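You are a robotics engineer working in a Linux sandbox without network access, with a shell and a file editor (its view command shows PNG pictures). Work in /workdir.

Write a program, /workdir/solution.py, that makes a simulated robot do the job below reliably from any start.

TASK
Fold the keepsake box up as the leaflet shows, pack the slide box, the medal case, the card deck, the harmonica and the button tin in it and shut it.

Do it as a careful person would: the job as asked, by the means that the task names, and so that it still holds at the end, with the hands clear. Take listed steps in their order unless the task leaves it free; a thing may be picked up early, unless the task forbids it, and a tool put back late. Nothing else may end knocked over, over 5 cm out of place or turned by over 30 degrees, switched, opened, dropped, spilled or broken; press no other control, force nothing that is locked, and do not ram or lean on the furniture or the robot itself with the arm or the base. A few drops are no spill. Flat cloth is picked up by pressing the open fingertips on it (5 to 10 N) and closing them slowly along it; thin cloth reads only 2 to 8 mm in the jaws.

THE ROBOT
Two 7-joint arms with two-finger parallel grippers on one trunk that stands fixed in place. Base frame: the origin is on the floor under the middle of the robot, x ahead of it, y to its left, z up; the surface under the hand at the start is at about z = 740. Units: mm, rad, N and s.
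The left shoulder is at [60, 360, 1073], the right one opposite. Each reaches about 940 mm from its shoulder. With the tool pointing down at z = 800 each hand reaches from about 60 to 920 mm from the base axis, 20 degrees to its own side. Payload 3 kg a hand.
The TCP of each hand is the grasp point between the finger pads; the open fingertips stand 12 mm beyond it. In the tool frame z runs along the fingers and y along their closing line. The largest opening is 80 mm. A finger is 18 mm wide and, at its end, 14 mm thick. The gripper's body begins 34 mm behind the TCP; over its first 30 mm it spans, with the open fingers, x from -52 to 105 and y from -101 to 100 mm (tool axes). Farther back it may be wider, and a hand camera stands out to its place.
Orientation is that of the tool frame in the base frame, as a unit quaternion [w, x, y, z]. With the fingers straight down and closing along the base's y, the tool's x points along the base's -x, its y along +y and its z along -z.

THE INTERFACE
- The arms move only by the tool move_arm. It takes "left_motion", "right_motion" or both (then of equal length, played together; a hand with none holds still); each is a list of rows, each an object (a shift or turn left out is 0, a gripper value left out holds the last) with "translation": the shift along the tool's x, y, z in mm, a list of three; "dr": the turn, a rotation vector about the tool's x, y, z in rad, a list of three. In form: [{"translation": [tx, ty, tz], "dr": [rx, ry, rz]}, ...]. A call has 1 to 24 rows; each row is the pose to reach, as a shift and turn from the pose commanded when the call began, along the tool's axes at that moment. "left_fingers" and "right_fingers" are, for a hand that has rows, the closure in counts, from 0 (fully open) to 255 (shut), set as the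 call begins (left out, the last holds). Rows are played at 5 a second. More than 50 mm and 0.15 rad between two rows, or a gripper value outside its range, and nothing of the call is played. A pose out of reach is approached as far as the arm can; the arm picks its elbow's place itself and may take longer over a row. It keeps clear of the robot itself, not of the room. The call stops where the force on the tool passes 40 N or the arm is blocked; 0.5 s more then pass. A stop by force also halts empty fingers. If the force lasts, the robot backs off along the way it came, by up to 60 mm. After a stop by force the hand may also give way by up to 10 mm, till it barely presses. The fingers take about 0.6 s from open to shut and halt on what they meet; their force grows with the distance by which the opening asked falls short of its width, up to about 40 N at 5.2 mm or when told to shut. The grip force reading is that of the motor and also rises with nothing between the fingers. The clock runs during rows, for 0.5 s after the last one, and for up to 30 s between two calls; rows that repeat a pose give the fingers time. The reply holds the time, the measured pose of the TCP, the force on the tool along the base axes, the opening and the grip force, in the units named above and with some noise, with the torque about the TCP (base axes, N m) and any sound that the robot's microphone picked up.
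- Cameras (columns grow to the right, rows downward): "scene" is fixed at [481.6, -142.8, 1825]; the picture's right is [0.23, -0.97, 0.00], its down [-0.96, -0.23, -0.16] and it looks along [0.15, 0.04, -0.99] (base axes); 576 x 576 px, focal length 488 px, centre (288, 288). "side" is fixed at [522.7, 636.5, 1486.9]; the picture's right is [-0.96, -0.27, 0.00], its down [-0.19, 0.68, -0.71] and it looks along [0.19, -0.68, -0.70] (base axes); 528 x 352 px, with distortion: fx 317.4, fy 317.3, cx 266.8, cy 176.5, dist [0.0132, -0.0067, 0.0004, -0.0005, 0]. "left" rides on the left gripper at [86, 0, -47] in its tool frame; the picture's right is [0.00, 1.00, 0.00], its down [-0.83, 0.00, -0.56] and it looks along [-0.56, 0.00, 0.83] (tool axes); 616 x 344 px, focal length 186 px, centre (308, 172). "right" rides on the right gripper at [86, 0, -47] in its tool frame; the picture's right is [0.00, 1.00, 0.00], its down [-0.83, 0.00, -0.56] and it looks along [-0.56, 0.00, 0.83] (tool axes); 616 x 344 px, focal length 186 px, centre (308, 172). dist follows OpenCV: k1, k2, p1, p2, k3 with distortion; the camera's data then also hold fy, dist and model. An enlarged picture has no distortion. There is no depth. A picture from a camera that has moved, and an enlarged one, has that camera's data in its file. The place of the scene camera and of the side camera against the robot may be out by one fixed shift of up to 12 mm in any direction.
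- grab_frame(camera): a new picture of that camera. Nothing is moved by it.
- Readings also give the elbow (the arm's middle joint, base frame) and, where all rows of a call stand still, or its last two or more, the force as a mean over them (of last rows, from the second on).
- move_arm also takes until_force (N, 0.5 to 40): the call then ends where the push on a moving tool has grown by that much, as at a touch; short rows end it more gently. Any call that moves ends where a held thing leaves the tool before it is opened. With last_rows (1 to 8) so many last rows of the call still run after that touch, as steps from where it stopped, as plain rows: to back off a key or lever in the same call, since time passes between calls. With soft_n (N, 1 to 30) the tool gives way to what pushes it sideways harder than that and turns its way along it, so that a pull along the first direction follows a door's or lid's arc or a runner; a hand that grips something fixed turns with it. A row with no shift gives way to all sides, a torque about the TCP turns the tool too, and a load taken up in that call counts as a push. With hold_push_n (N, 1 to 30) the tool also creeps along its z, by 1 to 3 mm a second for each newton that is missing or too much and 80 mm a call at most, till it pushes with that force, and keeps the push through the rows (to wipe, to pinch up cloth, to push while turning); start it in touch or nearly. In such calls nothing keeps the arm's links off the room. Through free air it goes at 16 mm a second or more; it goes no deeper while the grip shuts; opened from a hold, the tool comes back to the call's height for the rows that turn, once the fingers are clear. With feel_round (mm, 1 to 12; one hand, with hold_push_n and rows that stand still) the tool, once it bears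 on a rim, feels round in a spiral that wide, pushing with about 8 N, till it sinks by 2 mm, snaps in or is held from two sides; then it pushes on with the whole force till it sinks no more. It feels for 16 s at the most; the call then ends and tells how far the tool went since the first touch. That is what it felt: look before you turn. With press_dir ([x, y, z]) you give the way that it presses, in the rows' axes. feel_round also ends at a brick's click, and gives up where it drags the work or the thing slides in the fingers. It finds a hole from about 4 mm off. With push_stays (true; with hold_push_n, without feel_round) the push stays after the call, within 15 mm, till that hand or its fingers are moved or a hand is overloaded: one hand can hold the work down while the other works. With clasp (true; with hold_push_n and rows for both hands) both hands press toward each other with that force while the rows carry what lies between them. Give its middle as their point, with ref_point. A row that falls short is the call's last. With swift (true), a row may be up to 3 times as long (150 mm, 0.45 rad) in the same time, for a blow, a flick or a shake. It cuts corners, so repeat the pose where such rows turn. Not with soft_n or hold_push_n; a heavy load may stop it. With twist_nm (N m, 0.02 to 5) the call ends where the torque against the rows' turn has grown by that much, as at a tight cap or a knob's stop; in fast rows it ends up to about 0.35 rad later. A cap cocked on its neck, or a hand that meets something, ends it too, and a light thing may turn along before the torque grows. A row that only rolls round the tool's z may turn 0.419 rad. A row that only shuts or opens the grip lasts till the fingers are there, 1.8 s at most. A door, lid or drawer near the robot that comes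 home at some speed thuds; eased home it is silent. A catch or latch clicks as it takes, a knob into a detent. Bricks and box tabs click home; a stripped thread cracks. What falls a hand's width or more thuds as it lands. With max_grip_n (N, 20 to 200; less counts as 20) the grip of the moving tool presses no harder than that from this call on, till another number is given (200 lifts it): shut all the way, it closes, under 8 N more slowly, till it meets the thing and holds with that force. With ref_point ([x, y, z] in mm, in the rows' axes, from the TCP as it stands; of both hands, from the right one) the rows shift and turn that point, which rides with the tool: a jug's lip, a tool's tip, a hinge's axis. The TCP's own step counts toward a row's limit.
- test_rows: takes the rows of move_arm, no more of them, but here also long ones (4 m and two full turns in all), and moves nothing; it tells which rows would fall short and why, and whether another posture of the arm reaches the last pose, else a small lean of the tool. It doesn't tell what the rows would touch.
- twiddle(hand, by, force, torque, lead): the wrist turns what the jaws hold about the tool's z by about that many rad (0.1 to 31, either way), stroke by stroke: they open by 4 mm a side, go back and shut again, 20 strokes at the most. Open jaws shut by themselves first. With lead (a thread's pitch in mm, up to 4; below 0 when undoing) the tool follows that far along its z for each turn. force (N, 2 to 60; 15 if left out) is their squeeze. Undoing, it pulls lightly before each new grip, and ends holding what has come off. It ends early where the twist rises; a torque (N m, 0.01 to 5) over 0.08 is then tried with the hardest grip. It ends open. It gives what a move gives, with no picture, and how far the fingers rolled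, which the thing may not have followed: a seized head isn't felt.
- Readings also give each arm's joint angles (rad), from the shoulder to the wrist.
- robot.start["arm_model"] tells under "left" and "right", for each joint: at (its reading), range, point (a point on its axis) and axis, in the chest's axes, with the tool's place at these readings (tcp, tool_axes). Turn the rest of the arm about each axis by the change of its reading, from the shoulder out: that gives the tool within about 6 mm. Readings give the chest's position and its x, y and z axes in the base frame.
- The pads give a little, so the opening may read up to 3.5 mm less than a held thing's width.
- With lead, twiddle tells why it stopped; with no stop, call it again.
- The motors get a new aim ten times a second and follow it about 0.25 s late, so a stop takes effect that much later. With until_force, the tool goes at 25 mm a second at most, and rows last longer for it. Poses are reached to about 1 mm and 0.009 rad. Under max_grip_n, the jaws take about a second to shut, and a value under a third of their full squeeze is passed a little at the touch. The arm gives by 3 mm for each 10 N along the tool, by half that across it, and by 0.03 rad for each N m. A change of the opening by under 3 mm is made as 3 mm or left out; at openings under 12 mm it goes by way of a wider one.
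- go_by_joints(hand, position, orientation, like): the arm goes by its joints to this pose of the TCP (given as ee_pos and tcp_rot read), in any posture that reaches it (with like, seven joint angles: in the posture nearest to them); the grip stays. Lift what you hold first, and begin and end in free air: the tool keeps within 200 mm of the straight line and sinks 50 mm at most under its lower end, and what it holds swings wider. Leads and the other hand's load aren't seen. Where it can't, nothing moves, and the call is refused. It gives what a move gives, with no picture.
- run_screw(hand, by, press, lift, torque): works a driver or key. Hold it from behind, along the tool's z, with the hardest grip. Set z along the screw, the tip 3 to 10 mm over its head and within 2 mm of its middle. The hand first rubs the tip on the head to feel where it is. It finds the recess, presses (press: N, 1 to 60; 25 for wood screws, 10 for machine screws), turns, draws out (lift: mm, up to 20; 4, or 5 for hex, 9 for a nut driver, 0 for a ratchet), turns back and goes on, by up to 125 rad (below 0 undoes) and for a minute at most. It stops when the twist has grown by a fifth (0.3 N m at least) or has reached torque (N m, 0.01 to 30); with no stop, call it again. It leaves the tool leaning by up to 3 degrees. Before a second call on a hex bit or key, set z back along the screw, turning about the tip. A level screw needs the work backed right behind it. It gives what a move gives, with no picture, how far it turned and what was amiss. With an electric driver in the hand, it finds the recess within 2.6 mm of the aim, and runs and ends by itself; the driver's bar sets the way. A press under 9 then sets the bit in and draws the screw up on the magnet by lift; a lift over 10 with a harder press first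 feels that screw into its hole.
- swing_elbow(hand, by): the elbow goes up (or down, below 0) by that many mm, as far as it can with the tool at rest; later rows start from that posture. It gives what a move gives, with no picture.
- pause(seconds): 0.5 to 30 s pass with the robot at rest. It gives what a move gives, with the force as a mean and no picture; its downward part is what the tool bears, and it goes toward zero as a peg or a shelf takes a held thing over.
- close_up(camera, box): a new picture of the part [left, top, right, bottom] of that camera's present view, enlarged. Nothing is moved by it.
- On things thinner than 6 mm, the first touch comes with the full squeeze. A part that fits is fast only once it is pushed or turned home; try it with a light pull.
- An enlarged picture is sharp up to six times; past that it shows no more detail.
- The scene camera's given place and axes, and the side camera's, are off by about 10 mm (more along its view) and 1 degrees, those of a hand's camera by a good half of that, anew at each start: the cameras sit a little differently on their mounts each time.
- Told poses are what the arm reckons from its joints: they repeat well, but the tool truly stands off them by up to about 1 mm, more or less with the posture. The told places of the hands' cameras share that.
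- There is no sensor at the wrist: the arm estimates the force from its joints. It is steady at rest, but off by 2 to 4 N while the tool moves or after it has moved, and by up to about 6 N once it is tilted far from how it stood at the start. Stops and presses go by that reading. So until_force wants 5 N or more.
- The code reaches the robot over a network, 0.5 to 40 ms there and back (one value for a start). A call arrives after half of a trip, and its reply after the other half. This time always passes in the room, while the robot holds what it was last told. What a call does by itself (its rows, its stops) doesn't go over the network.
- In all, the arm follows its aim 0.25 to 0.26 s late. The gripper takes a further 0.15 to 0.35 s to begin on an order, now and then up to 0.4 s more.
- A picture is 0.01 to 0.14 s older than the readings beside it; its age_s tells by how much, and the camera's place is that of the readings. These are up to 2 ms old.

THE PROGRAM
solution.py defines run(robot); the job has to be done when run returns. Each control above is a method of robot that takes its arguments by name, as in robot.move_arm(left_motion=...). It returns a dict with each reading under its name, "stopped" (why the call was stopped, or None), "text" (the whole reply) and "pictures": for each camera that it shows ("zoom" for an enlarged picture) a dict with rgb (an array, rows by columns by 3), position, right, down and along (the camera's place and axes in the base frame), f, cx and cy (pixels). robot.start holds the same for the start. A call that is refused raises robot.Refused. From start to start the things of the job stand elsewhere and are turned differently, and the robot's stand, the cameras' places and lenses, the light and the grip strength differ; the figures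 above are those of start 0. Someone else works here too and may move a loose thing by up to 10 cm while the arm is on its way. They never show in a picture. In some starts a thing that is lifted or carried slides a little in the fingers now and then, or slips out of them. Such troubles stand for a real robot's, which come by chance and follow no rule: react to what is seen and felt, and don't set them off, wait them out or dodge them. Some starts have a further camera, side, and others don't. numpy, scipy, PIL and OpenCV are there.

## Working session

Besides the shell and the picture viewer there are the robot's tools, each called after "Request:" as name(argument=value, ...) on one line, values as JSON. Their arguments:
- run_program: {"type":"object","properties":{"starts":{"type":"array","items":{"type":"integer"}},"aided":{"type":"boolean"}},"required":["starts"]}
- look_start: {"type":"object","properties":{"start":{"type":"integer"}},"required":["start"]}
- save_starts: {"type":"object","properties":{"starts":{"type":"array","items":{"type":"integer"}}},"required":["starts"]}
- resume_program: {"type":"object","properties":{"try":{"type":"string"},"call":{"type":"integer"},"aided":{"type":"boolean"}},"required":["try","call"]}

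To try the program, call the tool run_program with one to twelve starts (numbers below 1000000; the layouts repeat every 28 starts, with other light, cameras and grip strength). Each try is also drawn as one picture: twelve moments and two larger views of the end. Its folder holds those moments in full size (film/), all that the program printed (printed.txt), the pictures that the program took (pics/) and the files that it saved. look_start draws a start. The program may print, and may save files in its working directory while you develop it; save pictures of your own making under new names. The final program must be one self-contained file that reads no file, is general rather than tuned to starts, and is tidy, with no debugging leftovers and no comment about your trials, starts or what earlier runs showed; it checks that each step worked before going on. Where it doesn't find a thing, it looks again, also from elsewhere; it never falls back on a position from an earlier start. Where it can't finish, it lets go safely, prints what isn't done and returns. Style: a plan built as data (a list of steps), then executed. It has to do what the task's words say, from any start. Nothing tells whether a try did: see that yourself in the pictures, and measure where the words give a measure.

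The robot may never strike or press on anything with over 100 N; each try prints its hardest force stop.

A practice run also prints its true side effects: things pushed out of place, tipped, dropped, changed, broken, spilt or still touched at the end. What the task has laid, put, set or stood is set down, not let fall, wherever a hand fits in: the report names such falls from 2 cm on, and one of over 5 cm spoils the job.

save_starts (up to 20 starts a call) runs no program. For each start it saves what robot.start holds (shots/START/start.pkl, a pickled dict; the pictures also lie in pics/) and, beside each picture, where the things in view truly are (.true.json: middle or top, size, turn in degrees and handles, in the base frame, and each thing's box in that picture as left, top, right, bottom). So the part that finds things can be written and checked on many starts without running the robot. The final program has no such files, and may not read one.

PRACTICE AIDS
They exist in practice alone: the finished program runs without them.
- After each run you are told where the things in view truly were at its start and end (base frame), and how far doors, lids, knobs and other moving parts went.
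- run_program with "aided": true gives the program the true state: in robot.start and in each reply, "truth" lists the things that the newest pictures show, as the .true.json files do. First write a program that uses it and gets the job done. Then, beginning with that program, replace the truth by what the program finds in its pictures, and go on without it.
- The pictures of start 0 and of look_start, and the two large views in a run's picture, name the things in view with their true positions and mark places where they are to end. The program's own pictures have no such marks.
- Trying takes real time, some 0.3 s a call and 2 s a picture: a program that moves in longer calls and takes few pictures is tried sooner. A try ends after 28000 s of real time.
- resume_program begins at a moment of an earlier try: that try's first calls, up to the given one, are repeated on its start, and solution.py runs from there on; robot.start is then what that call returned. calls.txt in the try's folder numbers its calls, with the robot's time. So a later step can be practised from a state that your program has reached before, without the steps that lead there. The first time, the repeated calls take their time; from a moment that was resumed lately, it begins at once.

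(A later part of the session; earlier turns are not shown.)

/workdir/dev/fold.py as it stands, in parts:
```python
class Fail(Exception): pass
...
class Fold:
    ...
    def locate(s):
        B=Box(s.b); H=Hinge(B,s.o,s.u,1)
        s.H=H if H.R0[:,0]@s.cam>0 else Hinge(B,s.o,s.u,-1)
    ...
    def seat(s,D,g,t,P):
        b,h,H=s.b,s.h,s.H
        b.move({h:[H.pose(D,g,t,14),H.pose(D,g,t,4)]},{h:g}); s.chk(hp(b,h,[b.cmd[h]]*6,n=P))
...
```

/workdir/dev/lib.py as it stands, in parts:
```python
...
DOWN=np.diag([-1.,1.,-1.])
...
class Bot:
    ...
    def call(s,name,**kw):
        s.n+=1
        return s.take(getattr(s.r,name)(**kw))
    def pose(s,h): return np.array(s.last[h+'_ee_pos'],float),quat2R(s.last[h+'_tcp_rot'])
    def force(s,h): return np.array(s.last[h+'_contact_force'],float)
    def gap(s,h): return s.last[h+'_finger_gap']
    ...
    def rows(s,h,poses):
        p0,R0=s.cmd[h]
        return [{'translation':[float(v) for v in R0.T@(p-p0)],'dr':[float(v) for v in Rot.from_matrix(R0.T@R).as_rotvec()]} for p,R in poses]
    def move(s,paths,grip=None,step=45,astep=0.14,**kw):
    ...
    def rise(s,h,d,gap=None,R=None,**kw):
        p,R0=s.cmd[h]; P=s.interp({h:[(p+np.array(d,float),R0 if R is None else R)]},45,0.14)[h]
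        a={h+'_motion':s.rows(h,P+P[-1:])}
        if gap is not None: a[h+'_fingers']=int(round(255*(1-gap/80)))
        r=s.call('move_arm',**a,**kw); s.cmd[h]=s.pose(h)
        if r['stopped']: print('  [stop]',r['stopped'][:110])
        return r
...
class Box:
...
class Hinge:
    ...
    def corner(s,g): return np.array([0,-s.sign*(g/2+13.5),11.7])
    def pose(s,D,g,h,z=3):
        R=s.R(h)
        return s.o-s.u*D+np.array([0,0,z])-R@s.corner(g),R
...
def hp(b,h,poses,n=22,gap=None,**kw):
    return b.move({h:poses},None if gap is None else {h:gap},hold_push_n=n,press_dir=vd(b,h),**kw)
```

```bash
cd /workdir; ls; cat dev/lib.py; cat dev/fold.py; cat dev/e8.py; cat dev/b.sh dev/last.sh
```

```text
__pycache__
dev
pics
runs
shots
solution.py
start0
tmp
import numpy as np, time
from scipy.spatial.transform import Rotation as Rot
np.set_printoptions(precision=1,suppress=True,linewidth=160)
def rz(a): return Rot.from_euler('z',a,degrees=True).as_matrix()
def rv(axis,a): 
    axis=np.array(axis,float); return Rot.from_rotvec(axis/np.linalg.norm(axis)*np.radians(a)).as_matrix()
DOWN=np.diag([-1.,1.,-1.])
def quat2R(q): return Rot.from_quat([q[1],q[2],q[3],q[0]]).as_matrix()
def R2quat(R):
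    q=Rot.from_matrix(R).as_quat(); return [float(q[3]),float(q[0]),float(q[1]),float(q[2])]
HANDS=('left','right')
class Bot:
    def __init__(s,robot):
        s.r=robot; s.last=robot.start; s.cmd={}; s.truth={}; s.n=0
        s.take(robot.start)
        for h in HANDS: s.cmd[h]=s.pose(h)
    def take(s,r):
        if 'left_ee_pos' in r: s.last=r
        for t in r.get('truth',[]) or []: s.truth[t['name']]=t
        s.fresh={t['name']:t for t in r.get('truth',[]) or []}
        return r
    def call(s,name,**kw):
        s.n+=1
        return s.take(getattr(s.r,name)(**kw))
    def pose(s,h): return np.array(s.last[h+'_ee_pos'],float),quat2R(s.last[h+'_tcp_rot'])
    def force(s,h): return np.array(s.last[h+'_contact_force'],float)
    def gap(s,h): return s.last[h+'_finger_gap']
    def interp(s,paths,step,astep):
        hs=list(paths); cur={h:s.cmd[h] for h in hs}; out={h:[] for h in hs}
        for k in range(len(paths[hs[0]])):
            n=1
            for h in hs:
                p,R=paths[h][k]
                n=max(n,int(np.ceil(np.linalg.norm(p-cur[h][0])/step-1e-6)),int(np.ceil(Rot.from_matrix(cur[h][1].T@R).magnitude()/astep-1e-6)))
            for h in hs:
                p,R=paths[h][k]; p0,R0=cur[h]; w=Rot.from_matrix(R0.T@R).as_rotvec()
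                for i in range(1,n+1): out[h].append((p0+(p-p0)*i/n,R0@Rot.from_rotvec(w*i/n).as_matrix()))
                cur[h]=(np.array(p,float),R)
        return out
    def rows(s,h,poses):
        p0,R0=s.cmd[h]
        return [{'translation':[float(v) for v in R0.T@(p-p0)],'dr':[float(v) for v in Rot.from_matrix(R0.T@R).as_rotvec()]} for p,R in poses]
    def move(s,paths,grip=None,step=45,astep=0.14,**kw):
        paths={h:[(np.array(p,float),R) for p,R in v] for h,v in paths.items()}
        P=s.interp(paths,step,astep); N=len(next(iter(P.values())))
        for i in range(0,N,20):
            a=dict(kw)
            for h in P:
                a[h+'_motion']=s.rows(h,P[h][i:i+20])
                if grip and h in grip: a[h+'_fingers']=int(round(255*(1-grip[h]/80)))
            r=s.call('move_arm',**a)
            if 'hold_push_n' in kw and not r['stopped']:
                for h in P: s.cmd[h]=P[h][i:i+20][-1]
            elif r['stopped'] or 'soft_n' in kw:
                for h in P: s.cmd[h]=s.pose(h)
                if r['stopped']:
                    (print('  [stop]',r['stopped'][:110]) if 'until_force' not in kw else 0); return r
            else:
                for h in P:
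                    s.cmd[h]=P[h][i:i+20][-1]
                    if np.linalg.norm(s.cmd[h][0]-s.pose(h)[0])>9:
                        print('  [short]',h,s.pose(h)[0]-s.cmd[h][0],[k+':'+str(v) for k,v in r.items() if k not in s.r.start and 'allow' not in k]); s.cmd[h]=s.pose(h)
        return r
    def rise(s,h,d,gap=None,R=None,**kw):
        p,R0=s.cmd[h]; P=s.interp({h:[(p+np.array(d,float),R0 if R is None else R)]},45,0.14)[h]
        a={h+'_motion':s.rows(h,P+P[-1:])}
        if gap is not None: a[h+'_fingers']=int(round(255*(1-gap/80)))
        r=s.call('move_arm',**a,**kw); s.cmd[h]=s.pose(h)
        if r['stopped']: print('  [stop]',r['stopped'][:110])
        return r
    def go(s,h,p,R=None,gap=None,**kw):
        return s.move({h:[(p,s.cmd[h][1] if R is None else R)]},None if gap is None else {h:gap},**kw)
    def st(s,tag,h):
        p,R=s.pose(h)
        print(f'#{s.n} {tag} {h} p',p,'err',p-s.cmd[h][0],'F',s.force(h),'gap',s.gap(h),'t',s.last['time_s'])
    def angles(s):
        return {n[13:]:t['now'] for n,t in s.fresh.items() if 'now' in t}
class Box:
    def __init__(s,b):
        t=b.truth['keepsake box']; s.c=np.array([t['centre'][0],t['centre'][1],740.]); s.yaw=t['yaw']; s.R=rz(s.yaw)
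    def P(s,x,y,z): return s.c+s.R@np.array([x,y,z],float)
    def loc(s,p): return s.R.T@(np.array(p)-s.c)
    def O(s,a): return s.R@rz(a)@DOWN
def tcp(tip,R): return np.array(tip,float)-12*R[:,2]
def snap(b,cam='side',box=None):
    r=b.call('grab_frame',camera=cam) if box is None else b.call('close_up',camera=cam,box=box)
    t=b.fresh.get('keepsake box',{})
    print(f'#{b.n} snap',t.get('centre'),t.get('yaw'),t.get('tilt'),{k:v for k,v in b.angles().items() if abs(v)>0.4})
    return r
def zoom(b,cam,p,half):
    c=b.r.start['pictures'][cam]; d=np.array(p)-c['position']; z=d@c['along']
    u=c['cx']+c['f']*(d@c['right'])/z; v=c['cy']+c['f']*(d@c['down'])/z; H,W=c['rgb'].shape[:2]
    w=half*c['f']/z; h=w*H/W
    return snap(b,cam,[int(max(0,u-w)),int(max(0,v-h)),int(min(W,u+w)),int(min(H,v+h))])
def ang(b):
    t=b.fresh.get('keepsake box',{})
    return ' '.join(f'{v:.0f}' for v in list(t.get('centre',[]))+[t.get('yaw',0),t.get('tilt',0)])+' | '+' '.join(f"{k.replace('left ','L').replace('right ','R').replace(' ','')}={v:.0f}" for k,v in b.angles().items() if abs(v)>0.4)
def line(b,tag,h):
    p,R=b.pose(h); print(f'#{b.n} {tag} F',b.force(h),ang(b))
def press(b,h,n=20):
    R=b.cmd[h][1]
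    r=b.move({h:[b.cmd[h]]*6},hold_push_n=n,push_stays=True,press_dir=[float(v) for v in R.T@np.array([0,0,-1.])])
    b.st('press',h)
class Hinge:
    def __init__(s,B,o,udir,sign):
        s.o=B.P(o[0],o[1],0); s.u=B.R@np.array([udir[0],udir[1],0.]); s.sign=sign
        y=s.u*sign; z=np.array([0,0,-1.]); s.R0=np.array([np.cross(y,z),y,z]).T
        s.ax=np.cross(s.u,[0,0,1.])
    def R(s,h): return rv(s.ax,h)@s.R0
    def corner(s,g): return np.array([0,-s.sign*(g/2+13.5),11.7])
    def pose(s,D,g,h,z=3):
        R=s.R(h)
        return s.o-s.u*D+np.array([0,0,z])-R@s.corner(g),R
SH={'left':np.array([60,360,1073.]),'right':np.array([60,-360,1073.])}
def vd(b,h,k=0.15):
    d=SH[h]-b.cmd[h][0]; d[2]=0; d=k*d/np.linalg.norm(d)+[0,0,-1.]
    return [float(v) for v in b.cmd[h][1].T@d/np.linalg.norm(d)]
def rep(b,tag,h):
    print(f'#{b.n} {tag} z{b.pose(h)[0][2]-740:.1f} F',np.round(b.force(h)).astype(int),'T',np.round(b.last[h+'_wrist_torque'],1).tolist(),f'g{b.gap(h):.1f} gf{b.last[h+"_finger_force"]:.0f}',ang(b))
def hp(b,h,poses,n=22,gap=None,**kw):
    return b.move({h:poses},None if gap is None else {h:gap},hold_push_n=n,press_dir=vd(b,h),**kw)
class Fail(Exception): pass
def rot2(h): h=np.radians(h); return np.array([[np.cos(h),-np.sin(h)],[np.sin(h),np.cos(h)]])
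def hook_step(a,L,D,hmax):
    """gap and tilt that hold the flap at angle a"""
    e=np.array([np.cos(np.radians(a)),np.sin(np.radians(a))]); n=np.array([e[1],-e[0]])
    o=np.array([D,-1.5])+1.5*n
    q=o+(L-6)*e
    w=np.sqrt(q@q-17.5**2); h=np.degrees(np.arctan2(q[1],q[0])-np.arctan2(17.5,w))
    if h>hmax or a>90:
        h=hmax; M=rot2(h); s=17.5 if a<90+h else 0
        w=(o@n-s*(M[:,1]@n))/(M[:,0]@n)
    return float(np.clip(w-13.5,0,80)),h+1.0
PARTS={'left side':((-101.6,0),(-1,0),51.4),'right side':((101.6,0),(1,0),51.4),
 'left lid wing':((-97,272),(-1,0),40),'right lid wing':((97,272),(1,0),40),'lid flap':((0,360.5),(0,1),42.5)}
class Fold:
    def __init__(s,b,h,name,cam):
        s.b=b;s.h=h;s.name=name;s.o,s.u,s.L=PARTS[name]; s.cam=cam; s.locate()
    def locate(s):
        B=Box(s.b); H=Hinge(B,s.o,s.u,1)
        s.H=H if H.R0[:,0]@s.cam>0 else Hinge(B,s.o,s.u,-1)
    def a(s): return s.b.truth['keepsake box '+s.name]['now']
    def rep(s,tag):
        b=s.b;t=b.truth['keepsake box']
        print(f'#{b.n} {tag} a={s.a():.0f} F',np.round(b.force(s.h)).astype(int),f'g{b.gap(s.h):.1f}/{b.last[s.h+"_finger_force"]:.0f}',[int(v) for v in t['centre'][:2]],int(t['yaw']))
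    def chk(s,r):
        if r['stopped']: s.rep('STOP');raise Fail()
    def seat(s,D,g,t,P):
        b,h,H=s.b,s.h,s.H
        b.move({h:[H.pose(D,g,t,14),H.pose(D,g,t,4)]},{h:g}); s.chk(hp(b,h,[b.cmd[h]]*6,n=P))
    def step(s,D,g,t,P,**kw):
        b,h=s.b,s.h
        s.chk(b.move({h:[s.H.pose(D,g,t,4)]},{h:g},astep=0.025,hold_push_n=P,press_dir=vd(b,h),**kw))
    def off(s):
        b,h=s.b,s.h
        g=b.gap(h); t=s.t; p,R=b.cmd[h]; q=p+R@s.H.corner(g)
        t2=t*0.7; R2=s.H.R(t2); g2=min(80,g+10)
        b.rise(h,q-R2@s.H.corner(g2)-p+[0,0,19],gap=g2,R=R2);s.rep('free');s.locate()
    def lift(s,tilts,dwell,P=27,G=19):
        b,h,H=s.b,s.h,s.H
        e=s.L*np.cos(np.radians(s.a()))+0.5; D=min(93.5-e-4,50)
        w=D-13.5+e; s.t=-1.6; log=[]; k=b.squeeze/10.4
        gf=lambda:b.last[h+'_finger_force']
        def note(t,r):
            if t not in ('c',) or r['stopped']: log.append(f'{t}:a{s.a():.0f} g{b.gap(h):.1f}/{gf():.0f} u{b.force(h)@H.u:.0f} z{b.force(h)[2]:.0f}'+(' T%.1f %.1f'%(np.array(b.last[h+'_wrist_torque'])@H.ax,np.degrees(np.arcsin(b.pose(h)[1][:,2]@H.u))) if t in('p','s') else ''))
            if r['stopped']: print(log); s.chk(r)
        def turn(t,n,P,gap=None,du=0,up=0):
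            p,R=b.cmd[h]; c=H.corner(b.gap(h)); t0=s.t; s.t=t
            f=np.arange(1,n+1)/n if abs(t-t0)>3 else np.minimum(1,np.arange(1,n+1)/3)
            return hp(b,h,[(p+R@c-H.u*du*x+[0,0,up*x]-H.R(t0+(t-t0)*x)@c,H.R(t0+(t-t0)*x)) for x in f],n=P,gap=gap)
        s.seat(D,min(80,w+4),s.t,6)
        note('c',hp(b,h,[(b.cmd[h][0]-H.u*1.0,b.cmd[h][1])]*3,gap=w-2,n=6,max_grip_n=20))
        note('p',turn(-0.6,7,P))
        g=b.gap(h)-G/k
        note('s',turn(s.t,5,P,gap=g,du=np.clip(0.3*(8-b.force(h)@H.u),0,4)))
        for i,t in enumerate(tilts):
            if i and gf()<12: g-=3
            note(t,turn(t,max(4,int((t-s.t)/1.7)+1),P-3,gap=g,du=2.5 if i==0 else 1,up=0.08*(t-s.t)))
            if gf()<1.5: break
        print(s.name,' | '.join(log))
        if dwell: b.call('pause',seconds=dwell)
        s.off()
    def hook(s,D,angles,dwell,hmax=22,P=14):
        b,h,H=s.b,s.h,s.H; a0=s.a()
        g,t=hook_step(a0,s.L,D,hmax); t=max(t-3,-1)
        s.seat(D,min(80,g+10),t,10)
        log=[]
        for a in angles:
            if a<a0+2: continue
            g,t=hook_step(a,s.L,D,hmax); s.step(D,g,t,P); log.append(f'{a}:{s.a():.0f}/{b.last[h+"_finger_force"]:.0f}')
        print(' '.join(log))
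        b.call('pause',seconds=dwell);s.rep('held')
        for k in (0.75,0.5):
            g,t=hook_step(angles[-1]*k,s.L,D,hmax); s.step(D,min(80,g+3),hmax,P)
        b.rise(h,[0,0,8],gap=80);s.rep('free');s.locate()
def run(robot):
    b=Bot(robot); B=Box(b)
    b.move({'left':[([480,380,950],DOWN)],'right':[b.cmd['right']]},{'left':0,'right':0});b.call('pause',seconds=0.5);print(b.last['left_finger_force'],b.last['right_finger_force']);b.squeeze=24
    for h,name,cam in (('right','left side',[0,-1,0]),('right','right side',[0,-1,0]),('left','left lid wing',[0,1,0]),('left','right lid wing',[0,1,0]),('left','lid flap',[-1,0,0])):
        if name=='left lid wing': b.go('right',[500,-380,950],DOWN)
        b.call('grab_frame',camera='scene')
        F=Fold(b,h,name,cam)
        b.move({h:[F.H.pose(38,80,0,110)]},{h:80}); b.call('grab_frame',camera=h);F.locate()
        for k in range(2):
            try: F.lift((17,),0)
            except Fail: b.rise(h,[0,0,20],gap=80); F.locate()
            if F.L*np.sin(np.radians(F.a()))>3: break
        b.rise(h,[0,0,80],gap=80)
#!/bin/bash
cd /workdir/dev; cat lib.py "$@" > ../solution.py; python3 -m py_compile ../solution.py
#!/bin/bash
ls -d /workdir/runs/* | sort | tail -${1:-1} | head -1
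```

View /workdir/start0/pics/000_scene.png

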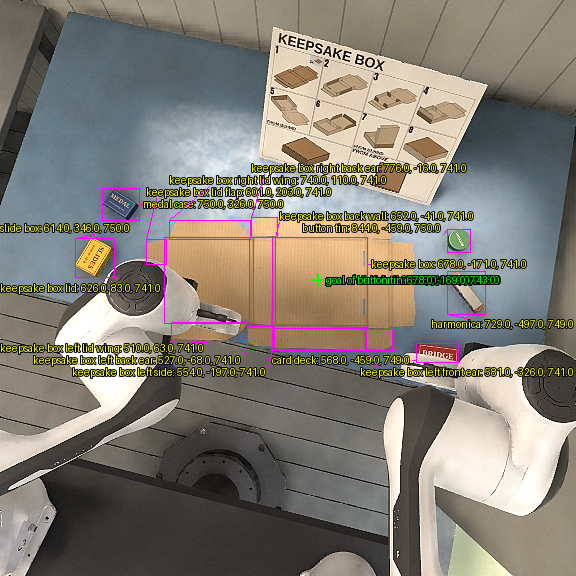

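```bash
cd /workdir; for r in 028 029 030 031 032 033; do echo "== $r"; cat runs/${r}_*/printed.txt | cut -c1-420; done
```

```text
== 028
left side 0:a-0 g70.5/67/7 u5 z21 | 8:a0 g63.2/64/0 u4 z24 | 15:a0 g59.1/61/0 u2 z22 | 21:a0 g58.6/58/0 u0 z21 | 26:a0 g52.9/55/0 u-4 z22 | 30:a0 g52.4/52/0 u-1 z22
#13 held a=0 F [ 2  1 22] g52.4/0 [623, -43] -4
#14 free a=0 F [ 0  0 -2] g62.4/0 [620, -45] -4
right side 0:a0 g68.9/67/5 u-3 z20 | 8:a0 g63.7/64/0 u-2 z21 | 15:a0 g59.9/61/0 u-3 z21 | 21:a0 g57.2/58/0 u-0 z21 | 26:a0 g52.7/55/0 u0 z22 | 30:a0 g52.1/52/0 u0 z21
#27 held a=0 F [ 0 -3 21] g52.1/0 [623, -44] -4
#28 free a=0 F [0 1 0] g62.1/1 [620, -44] -5
left lid wing 0:a-0 g68.3/67/4 u4 z21 | 8:a0 g63.2/64/0 u3 z23 | 15:a0 g59.1/61/0 u-1 z22 | 21:a0 g58.1/58/0 u2 z23 | 26:a0 g53.7/55/0 u-4 z21 | 30:a0 g53.2/52/0 u-2 z22
#42 held a=0 F [ 2 -1 22] g53.2/0 [621, -44] -5
#43 free a=0 F [ 2  0 -1] g63.2/0 [619, -43] -4
right lid wing 0:a-0 g68.6/67/4 u-5 z20 | 8:a0 g64.0/64/0 u-3 z20 | 15:a0 g61.0/61/0 u-4 z21 | 21:a0 g57.5/58/0 u-6 z23 | 26:a0 g53.7/55/0 u-5 z21 | 30:a0 g52.1/52/0 u-6 z21
#56 held a=0 F [-6  1 21] g52.1/0 [622, -43] -5
#57 free a=0 F [-1  0  0] g62.1/0 [622, -43] -5
lid flap 0:a0 g70.2/67/7 u0 z21 | 8:a0 g64.0/64/0 u-0 z22 | 15:a0 g60.2/61/0 u-2 z22 | 21:a0 g55.9/58/0 u-3 z21 | 26:a0 g55.6/55/0 u-3 z23 | 30:a0 g50.2/52/0 u-5 z21
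#70 held a=0 F [ 1 -5 21] g50.2/0 [621, -43] -5
#71 free a=0 F [ 1 -1  0] g60.2/0 [621, -40] -5
== 029
#2 snap [622.0, -43.0, 741.0] -4.0 0 {}
#4 press 0 20 z13.9 F [-7 -1 23] T [-0.1, -0.8, -0.2] g79.1 gf0 622 -43 741 -4 0 | 
76.5:76.4/0 u2 T-0.8 x622 | 73.5:76.1/7 u0 T-0.7 x622 | 70.5:74.8/11 u1 T-0.5 x622 | 67.5:68.0/3 u4 T-0.7 x624 | 64.5:68.0/7 u4 T-0.7 x624
#12 snap [625.0, -43.0, 742.0] -4.0 0 {'left side': 0.7, 'left front ear': 0.7}
#14 press -1.5 20 z13.9 F [-1 -2 19] T [-0.1, -0.2, 0.0] g79.9 gf0 625 -43 741 -4 0 | Lside=1 Lfrontear=1
76.5:77.8/2 u2 T-0.3 x624 | 73.5:76.7/7 u2 T-0.3 x624 | 70.5:74.5/10 u5 T-0.3 x624 | 67.5:67.2/6 u2 T-0.3 x628 | 64.5:67.2/6 u3 T-0.3 x628
#22 snap [628.0, -42.0, 742.0] -4.0 0 {'left side': 0.8, 'left front ear': 0.7}
#24 press -0.7 27 z13.8 F [-5 -2 27] T [-0.3, -0.3, -0.2] g79.4 gf0 628 -42 741 -4 0 | Lside=1 Lfrontear=1
  [stop] stopped in row 1 (right hand): the force on the tool passed its limit at 40 N (the readings are from after the
76.5:79.1/8 u4 T-0.3 x628 | 73.5:75.9/6 u5 T-0.4 x627 | 70.5:75.9/12 u4 T-0.4 x627 | 67.5:71.8/0 u-1 T0.2 x632 | 64.5:64.8/0 u3 T0.5 x633
#32 snap [632.0, -42.0, 742.0] -4.0 0 {'left side': 0.8, 'left front ear': 0.7}
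== 030
  [stop] stopped in row 1 (right hand): the force on the tool passed its limit at 40 N (the readings are from after the
['c:a0 g74.8/0 u1 z8', 'p:a0 g74.8/0 u2 z25', 's:a0 g63.2/0 u3 z3']
#9 STOP a=0 F [-3  1  3] g63.2/0 [626, -43] -4
right side c:a-0 g75.9/2 u0 z6 | p:a0 g75.9/2 u-6 z28 | s:a0 g68.3/16 u5 z23 | 13:a20 g67.0/17 u8 z26 | 20:a31 g65.3/8 u7 z24 | 26:a41 g63.2/6 u9 z23 | 30:a48 g61.3/8 u5 z23
#23 held a=48 F [ 6 -3 22] g61.0/7 [626, -43] -4
#24 free a=24 F [1 2 0] g71.0/0 [620, -43] -4
left lid wing c:a0 g75.1/0 u2 z5 | p:a0 g75.1/1 u7 z29 | s:a-0 g58.9/16 u10 z26 | 13:a18 g57.8/17 u10 z30 | 20:a29 g56.4/9 u7 z28 | 26:a10 g50.5/0 u1 z25 | 30:a10 g43.2/0 u-2 z23
#39 held a=10 F [ 2  0 23] g43.2/0 [626, -44] -4
#40 free a=10 F [1 0 0] g53.2/0 [625, -43] -4
Traceback (most recent call last):
  File "solution.py", line 200, in run
    try: F.lift((13,20,26,30),4)
         ~~~~~~^^^^^^^^^^^^^^^^^
  File "solution.py", line 175, in lift
    note(t,hp(b,h,rows,n=P-(2 if k==0 else 4),gap=None if k==0 else w-5))
           ~~^^^^^^^^^^^^^^^^^^^^^^^^^^^^^^^^^^^^^^^^^^^^^^^^^^^^^^^^^^^
  File "solution.py", line 121, in hp
    return b.move({h:poses},None if gap is None else {h:gap},hold_push_n=n,press_dir=vd(b,h),**kw)
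           ~~~~~~^^^^^^^^^^^^^^^^^^^^^^^^^^^^^^^^^^^^^^^^^^^^^^^^^^^^^^^^^^^^^^^^^^^^^^^^^^^^^^^^^
  File "solution.py", line 51, in move
    r=s.call('move_arm',**a)
  File "solution.py", line 24, in call
    return s.take(getattr(s.r,name)(**kw))
                  ~~~~~~~~~~~~~~~~~^^^^^^
Refused: 271 is not a number from 0 to 255
== 031
left side p:a0 g74.8/0 u4 z29 | tilt-1.6 | s:a-0 g74.0/17 u3 z28 | 13:a17 g72.9/15 u8 z33 | 20:a29 g71.3/10 u8 z29 | 26:a9 g64.5/0 u2 z27
#14 free a=9 F [0 0 3] g74.5/0 [617, -43] -4
  [stop] stopped in row 4 (right hand): the force on the tool passed its limit at 40 N (the readings are from after the
left side p:a9 g74.0/0 u5 z28 | tilt-1.7 | s:a9 g70.7/17 u4 z27 | 13:a26 g69.1/17 u5 z32 | 20:a38 g67.2/8 u4 z28 | 26:a49 g64.3/6 u3 z28 | 30:a57 g61.3/7 u2 z26
#25 free a=29 F [ 1  1 -2] g71.3/0 [618, -44] -4
  [stop] stopped in row 7 (right hand): the force on the tool passed its limit at 40 N (the readings are from after the
['p:a0 g75.6/2 u-3 z28', 'tilt-0.8', 's:a0 g75.1/18 u-3 z28', '13:a0 g71.3/0 u1 z2']
#35 STOP a=0 F [ 1 -1  2] g71.3/0 [619, -44] -4
right side p:a0 g75.9/3 u-3 z28 | tilt-0.9 | s:a0 g75.3/18 u-3 z28 | 13:a0 g20.8/0 u-4 z22
#44 free a=0 F [ 0  0 -1] g27.3/0 [636, -42] -4
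  [stop] stopped in row 7 (right hand): the force on the tool passed its limit at 40 N (the readings are from after the
['p:a0 g75.9/2 u-2 z28', 'tilt-0.8', 's:a0 g75.1/18 u-2 z28', '13:a0 g71.8/0 u0 z2']
#50 STOP a=0 F [0 0 2] g71.8/0 [639, -43] -4
left lid wing p:a0 g74.8/0 u8 z31 | tilt-1.6 | s:a0 g74.5/18 u9 z29 | 13:a20 g72.9/19 u9 z34 | 20:a4 g65.9/0 u1 z27
#65 free a=4 F [ 3 -1  4] g75.9/0 [633, -42] -4
left lid wing p:a4 g76.1/3 u8 z30 | tilt-1.6 | s:a4 g75.9/18 u7 z28 | 13:a27 g73.7/17 u8 z32 | 20:a42 g70.5/7 u4 z29 | 26:a56 g66.2/4 u0 z26 | 30:a66 g61.8/4 u-1 z24
#76 free a=35 F [ 1 -1  0] g71.6/0 [632, -41] -4
  [stop] stopped in row 8 (left hand): the force on the tool passed its limit at 40 N (the readings are from after the 
['p:a1 g75.6/2 u-2 z29', 'tilt-0.8', 's:a1 g74.8/17 u-2 z28', '13:a0 g64.5/0 u0 z5']
#86 STOP a=0 F [ 0 -2  5] g64.5/0 [634, -41] -4
  [stop] stopped in row 1 (left hand): the force on the tool passed its limit at 40 N (the readings are from after the 
['p:a-0 g74.2/0 u-2 z28', 'tilt-0.0', 's:a0 g2.2/0 u-2 z5']
#92 STOP a=0 F [-2  1  5] g2.2/0 [641, -40] -5
right lid wing p:a0 g75.3/1 u-0 z29 | tilt-0.6 | s:a0 g74.0/16 u-2 z28 | 13:a1 g29.2/3 u-8 z22 | 20:a1 g23.0/0 u-5 z23
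#102 free a=1 F [-1  0  3] g32.9/0 [653, -41] -6
lid flap p:a0 g75.6/3 u1 z29 | tilt-1.5 | s:a0 g74.5/17 u1 z29 | 13:a22 g72.9/16 u4 z30 | 20:a37 g70.2/6 u4 z27 | 26:a13 g62.6/0 u1 z27
#116 free a=13 F [0 0 5] g72.1/0 [652, -38] -5
lid flap p:a13 g75.1/0 u1 z30 | tilt-1.5 | s:a14 g71.8/16 u1 z27 | 13:a37 g68.3/16 u3 z31 | 20:a52 g64.5/3 u3 z26 | 26:a65 g59.4/0 u2 z25
#126 free a=35 F [1 0 2] g69.4/0 [651, -41] -5
== 032
18.4 18.8
left side p:a0 g74.5/0 u4 z26 | -1.7 | s:a0 g73.7/15 u4 z26 | -1.7 | 19:a6 g66.7/0 u-2 z26
#12 free a=6 F [-2  1  4] g75.9/0 [617, -44] -4
left side p:a6 g74.5/0 u6 z28 | -1.6 | s:a6 g73.7/14 u3 z24 | -1.7 | 13:a24 g72.1/11 u5 z30 | 21:a34 g69.1/10 u4 z26 | 28:a46 g64.5/7 u0 z26
#22 free a=22 F [ 2  0 -1] g74.5/0 [617, -45] -4
left side p:a23 g73.7/0 u4 z27 | -1.6 | s:a25 g67.2/1 u-1 z26 | -1.8 | 13:a44 g65.9/0 u2 z28
#30 free a=27 F [1 2 2] g75.9/1 [610, -46] -4
right side p:a0 g75.6/2 u-5 z27 | -1.1 | s:a0 g75.3/16 u-2 z27 | -1.3 | 19:a0 g67.5/0 u-1 z25
#41 free a=0 F [0 2 5] g77.2/0 [611, -47] -4
right side p:a0 g75.3/1 u-1 z26 | -1.1 | s:a0 g74.5/14 u-0 z25 | -1.3 | 19:a0 g67.2/0 u-3 z24
#48 free a=0 F [-2  0  5] g77.5/0 [612, -47] -4
right side p:a0 g75.6/1 u-2 z27 | -0.7 | s:a0 g74.5/15 u-0 z26 | -1.1 | 19:a0 g67.2/0 u-1 z25
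#55 free a=0 F [-1  2  5] g77.2/0 [613, -47] -4
left lid wing p:a0 g75.6/2 u6 z27 | -1.6 | s:a0 g75.3/16 u6 z27 | -1.5 | 19:a5 g68.0/0 u-2 z27
#67 free a=5 F [2 1 4] g77.8/0 [612, -47] -4
left lid wing p:a-0 g74.8/0 u5 z29 | -0.1 | s:a-0 g69.9/4 u5 z26 | -0.4 | 19:a4 g65.3/0 u3 z30
#74 free a=4 F [ 1 -1  5] g75.3/0 [612, -46] -3
left lid wing p:a4 g74.2/0 u5 z26 | -1.6 | s:a4 g73.7/15 u4 z26 | -1.6 | 19:a37 g69.7/5 u2 z32
#81 free a=14 F [2 0 5] g79.7/0 [610, -45] -3
right lid wing p:a-0 g75.1/0 u-5 z26 | 0.0 | s:a-0 g69.9/4 u-1 z26 | -0.2 | 19:a0 g65.6/0 u3 z24
#92 free a=0 F [ 1 -1  4] g75.1/0 [607, -46] -3
right lid wing p:a1 g75.9/2 u-3 z27 | -1.3 | s:a1 g75.1/15 u1 z24 | -1.5 | 19:a0 g68.3/0 u-3 z24
#99 free a=0 F [-1  1  3] g78.3/0 [606, -46] -2
right lid wing p:a-0 g74.8/0 u-1 z27 | 0.1 | s:a-0 g68.6/2 u-2 z27 | -0.2 | 19:a0 g65.1/0 u4 z26
#106 free a=0 F [-1  0  6] g75.1/0 [603, -46] -2
lid flap p:a0 g75.9/3 u2 z27 | -1.5 | s:a0 g75.1/13 u2 z27 | -1.6 | 19:a34 g71.3/5 u3 z27
#117 free a=12 F [1 1 5] g79.7/0 [602, -47] -2
lid flap p:a12 g75.6/1 u1 z28 | -1.5 | s:a12 g74.8/14 u1 z27 | -1.5 | 13:a36 g71.3/6 u4 z26 | 21:a52 g66.7/3 u-1 z23 | 28:a66 g62.1/0 u-1 z24
#127 free a=35 F [ 1 -1  0] g72.1/0 [600, -46] -1
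== 033
18.2 18.4
left side p:a0 g73.2/0 u4 z29 T-0.1 -1.8 | s:a0 g69.9/12 u7 z28 T-0.1 -1.8 | 17:a23 g68.0/8 u11 z34
#12 free a=5 F [-1 -1 -1] g78.0/0 [618, -46] -4
  [stop] stopped in row 4 (right hand): the force on the tool passed its limit at 40 N (the readings are from after the
['p:a0 g74.5/2 u-5 z28 T-0.8 -1.6', 's:a1 g72.9/16 u7 z25 T-1.1 -1.1', '17:a1 g79.9/0 u1 z-0']
#22 STOP a=1 F [ 1 -1  0] g79.9/0 [610, -45] -4
right side p:a1 g74.8/2 u-4 z28 T-1.1 -1.6 | s:a1 g73.4/16 u5 z26 T-0.9 -1.3 | 17:a0 g64.8/0 u3 z27
#30 free a=0 F [0 2 2] g74.8/0 [609, -45] -4
  [stop] stopped in row 11 (left hand): the force on the tool passed its limit at 40 N (the readings are from after the
['p:a0 g74.2/0 u8 z29 T-0.1 -1.7', 's:a0 g73.2/17 u7 z26 T-0.2 -1.7', '17:a7 g79.4/0 u2 z7']
#41 STOP a=7 F [-2  0  7] g79.4/0 [613, -46] -5
right lid wing p:a0 g75.1/3 u-4 z27 T-0.8 -1.5 | s:a1 g74.2/18 u10 z23 T-0.9 -1.1 | 17:a32 g71.0/9 u7 z27
#53 free a=10 F [ 0 -1  3] g79.9/0 [607, -45] -4
lid flap p:a0 g74.2/1 u1 z27 T-0.6 -1.6 | s:a0 g72.6/15 u5 z27 T-0.6 -1.6 | 17:a29 g69.9/8 u10 z30
#64 free a=9 F [ 1 -1  0] g79.9/0 [606, -49] -4
```

```bash
cd /workdir; ls runs; ls runs/033_start10; cat shots/10/pics/*scene.true.json | head -c 2500; nproc; free -g
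```

```text
002_start0
004_start0
005_start0
006_start0
007_start0
008_start0
009_start0
010_start5
011_start5
012_start5
013_start5
014_start5
015_start5
016_start5
017_start5
018_start10
019_start10
020_start10
021_start10
022_start10
023_start10
024_start10
025_start10
026_start10
027_start10
028_start10
029_start10
030_start10
031_start10
032_start10
033_start10
calls.txt
film
film.png
pics
printed.txt
solution.py
{"time_s": 0.0, "things": [{"name": "keepsake box", "centre": [622.0, -43.0, 741.0], "size": [203.0, 213.0, 3.0], "yaw": -4.0, "tilt": 0, "foot_top_z": [740.0, 743.0], "box": [212, 212, 328, 325]}, {"name": "slide box", "centre": [656.0, 464.0, 750.0], "size": [75.0, 54.0, 21.0], "yaw": 52.0, "tilt": 0, "foot_top_z": [740.0, 761.0], "box": [54, 167, 84, 203]}, {"name": "keepsake box inside", "top": [622.0, -42.0, 743.0], "size": [176.0, 176.0], "yaw": -4.0}, {"name": "medal case", "centre": [811.0, 419.0, 750.0], "size": [70.0, 44.0, 20.0], "yaw": -10.0, "tilt": 0, "foot_top_z": [740.0, 760.0], "box": [98, 116, 130, 151]}, {"name": "card deck", "centre": [537.0, -503.0, 749.0], "size": [88.0, 56.0, 18.0], "yaw": -175.0, "tilt": 0, "foot_top_z": [740.0, 758.0], "box": [448, 346, 463, 385]}, {"name": "harmonica", "centre": [652.0, -360.0, 749.0], "size": [100.0, 27.0, 19.0], "yaw": 114.0, "tilt": 0, "foot_top_z": [740.0, 759.0], "box": [380, 289, 424, 305]}, {"name": "button tin", "centre": [883.0, -291.0, 750.0], "size": [50.0, 50.0, 20.0], "yaw": -138.0, "tilt": 0, "foot_top_z": [740.0, 760.0], "box": [392, 186, 414, 208]}, {"name": "keepsake box inner wall", "centre": [607.0, -232.0, 741.0], "handles": [[606.0, -250.0, 741.0]], "moves": "turns", "axis": [-1.0, 0.08, 0.0], "pivot": [609.0, -207.0, 741.0], "now": 0.0, "shut_open": [90.0, 0.0], "box": [319,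 256, 369, 337]}, {"name": "keepsake box left front ear", "centre": [485.0, -166.0, 741.0], "handles": [[494.0, -189.0, 741.0]], "moves": "turns", "axis": [-1.0, 0.08, 0.0], "pivot": [487.0, -137.0, 741.0], "now": -0.0, "shut_open": [90.0, 0.0], "box": [287, 325, 317, 350]}, {"name": "keepsake box wall top", "centre": [610.0, -204.0, 741.0], "moves": "turns", "axis": [-1.0, 0.08, 0.0], "pivot": [610.0, -201.0, 741.0], "now": -0.0, "shut_open": [90.0, 0.0], "box": [317, 255, 350, 333]}, {"name": "keepsake box left back ear", "centre": [505.0, 97.0, 741.0], "handles": [[517.0, 119.0, 741.0]], "moves": "turns", "axis": [1.0, -0.08, 0.0], "pivot": [502.0, 69.0, 741.0], "now": 0.0, "shut_open": [90.0, 0.0], "box": [184, 282, 213, 309]}, {"name": "keepsake box back wall", "centre": [632.0, 88.0, 741.0], "moves": "turns", "axis": [1.0, -0.08, 0.0], "pivot": [630.0, 63.0, 741.0], "now": -0.0, "shut_open": [90.0, 0.0], "box": [192, 204, 246, 289]}, {"name": "keepsake box front wall", "centre": [612.0, -175.0, 741.0], "moves": "turns", "axis": [-1.0, 0.08, 0.0], "pivot": [614.0, -150.0, 741.0], "now": -0.0, "shut_op2
               total        used        free      shared  buff/cache   available
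Mem:               3           0           3           0           0           3
Swap:              0           0           0
```

```bash
cd /workdir; cat > dev/e9.py <<'EOF'
def rel(b,h,poses,gap=None,**kw):
    a={h+'_motion':b.rows(h,poses)}
    if gap is not None: a[h+'_fingers']=int(round(255*(1-min(80,max(0,gap))/80)))
    r=b.call('move_arm',**a,**kw); b.cmd[h]=poses[-1]
    if r['stopped']: b.cmd[h]=b.pose(h); raise Fail()
    return r
def run(robot):
    b=Bot(robot); B=Box(b); h='right'
    b.move({'left':[([480,380,950],DOWN)],'right':[b.cmd['right']]},{'left':0,'right':0});b.squeeze=24
    b.call('grab_frame',camera='scene')
    for name in ('left side','right side'):
      F=Fold(b,h,name,[0,-1,0])
      b.move({h:[F.H.pose(38,80,0,110)]},{h:80}); b.call('grab_frame',camera=h);F.locate()
      for G,P in ((7,20),(10,22),(13,24),(16,27)):
        H=F.H; e=F.L+0.5; D=93.5-e-5; w=D-13.5+e; k=b.squeeze/10.4
        tl=lambda:np.degrees(np.arcsin(b.pose(h)[1][:,2]@H.u))
        gf=lambda:b.last[h+'_finger_force']
        def turn(t0,t,n,gap=None):
            p,R=b.cmd[h]; c=H.corner(b.gap(h))
            rel(b,h,[(p+R@c-H.R(t0+(t-t0)*x)@c,H.R(t0+(t-t0)*x)) for x in np.arange(1,n+1)/n],gap)
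        try:
            F.seat(D,80,-1.6,6)
            hp(b,h,[(b.cmd[h][0]-H.u*1.0,b.cmd[h][1])]*3,gap=w-2,n=6,max_grip_n=20)
            hp(b,h,[b.cmd[h]]*6,n=P)
            t=-1.6; s=f'{name} G{G} t0 {tl():.2f} z{b.pose(h)[0][2]:.1f}'
            turn(t,-0.9,2); t=-0.9; g0=b.gap(h)
            rel(b,h,[b.cmd[h]]*4,gap=g0-G/k+gf()/k)
            s+=f' t{tl():.2f} g{g0}>{b.gap(h)}/{gf():.0f} u{b.force(h)@H.u:.0f} z{b.force(h)[2]:.0f} |'
            turn(t,4.5,2); s+=f' t{tl():.1f} g{b.gap(h)}/{gf():.0f} u{b.force(h)@H.u:.0f} z{b.force(h)[2]:.0f} a {F.a():.1f}'
            for i in range(7):
                b.call('pause',seconds=0.5); s+=f' {F.a():.1f}'
            print(s,f'g{b.gap(h)}/{gf():.0f}')
        except Fail: print('stop',s)
        b.rise(h,[0,0,22],gap=80); F.locate()
      b.rise(h,[0,0,80],gap=80)
EOF
dev/b.sh fold.py e9.py
```

```text
(no output)
```

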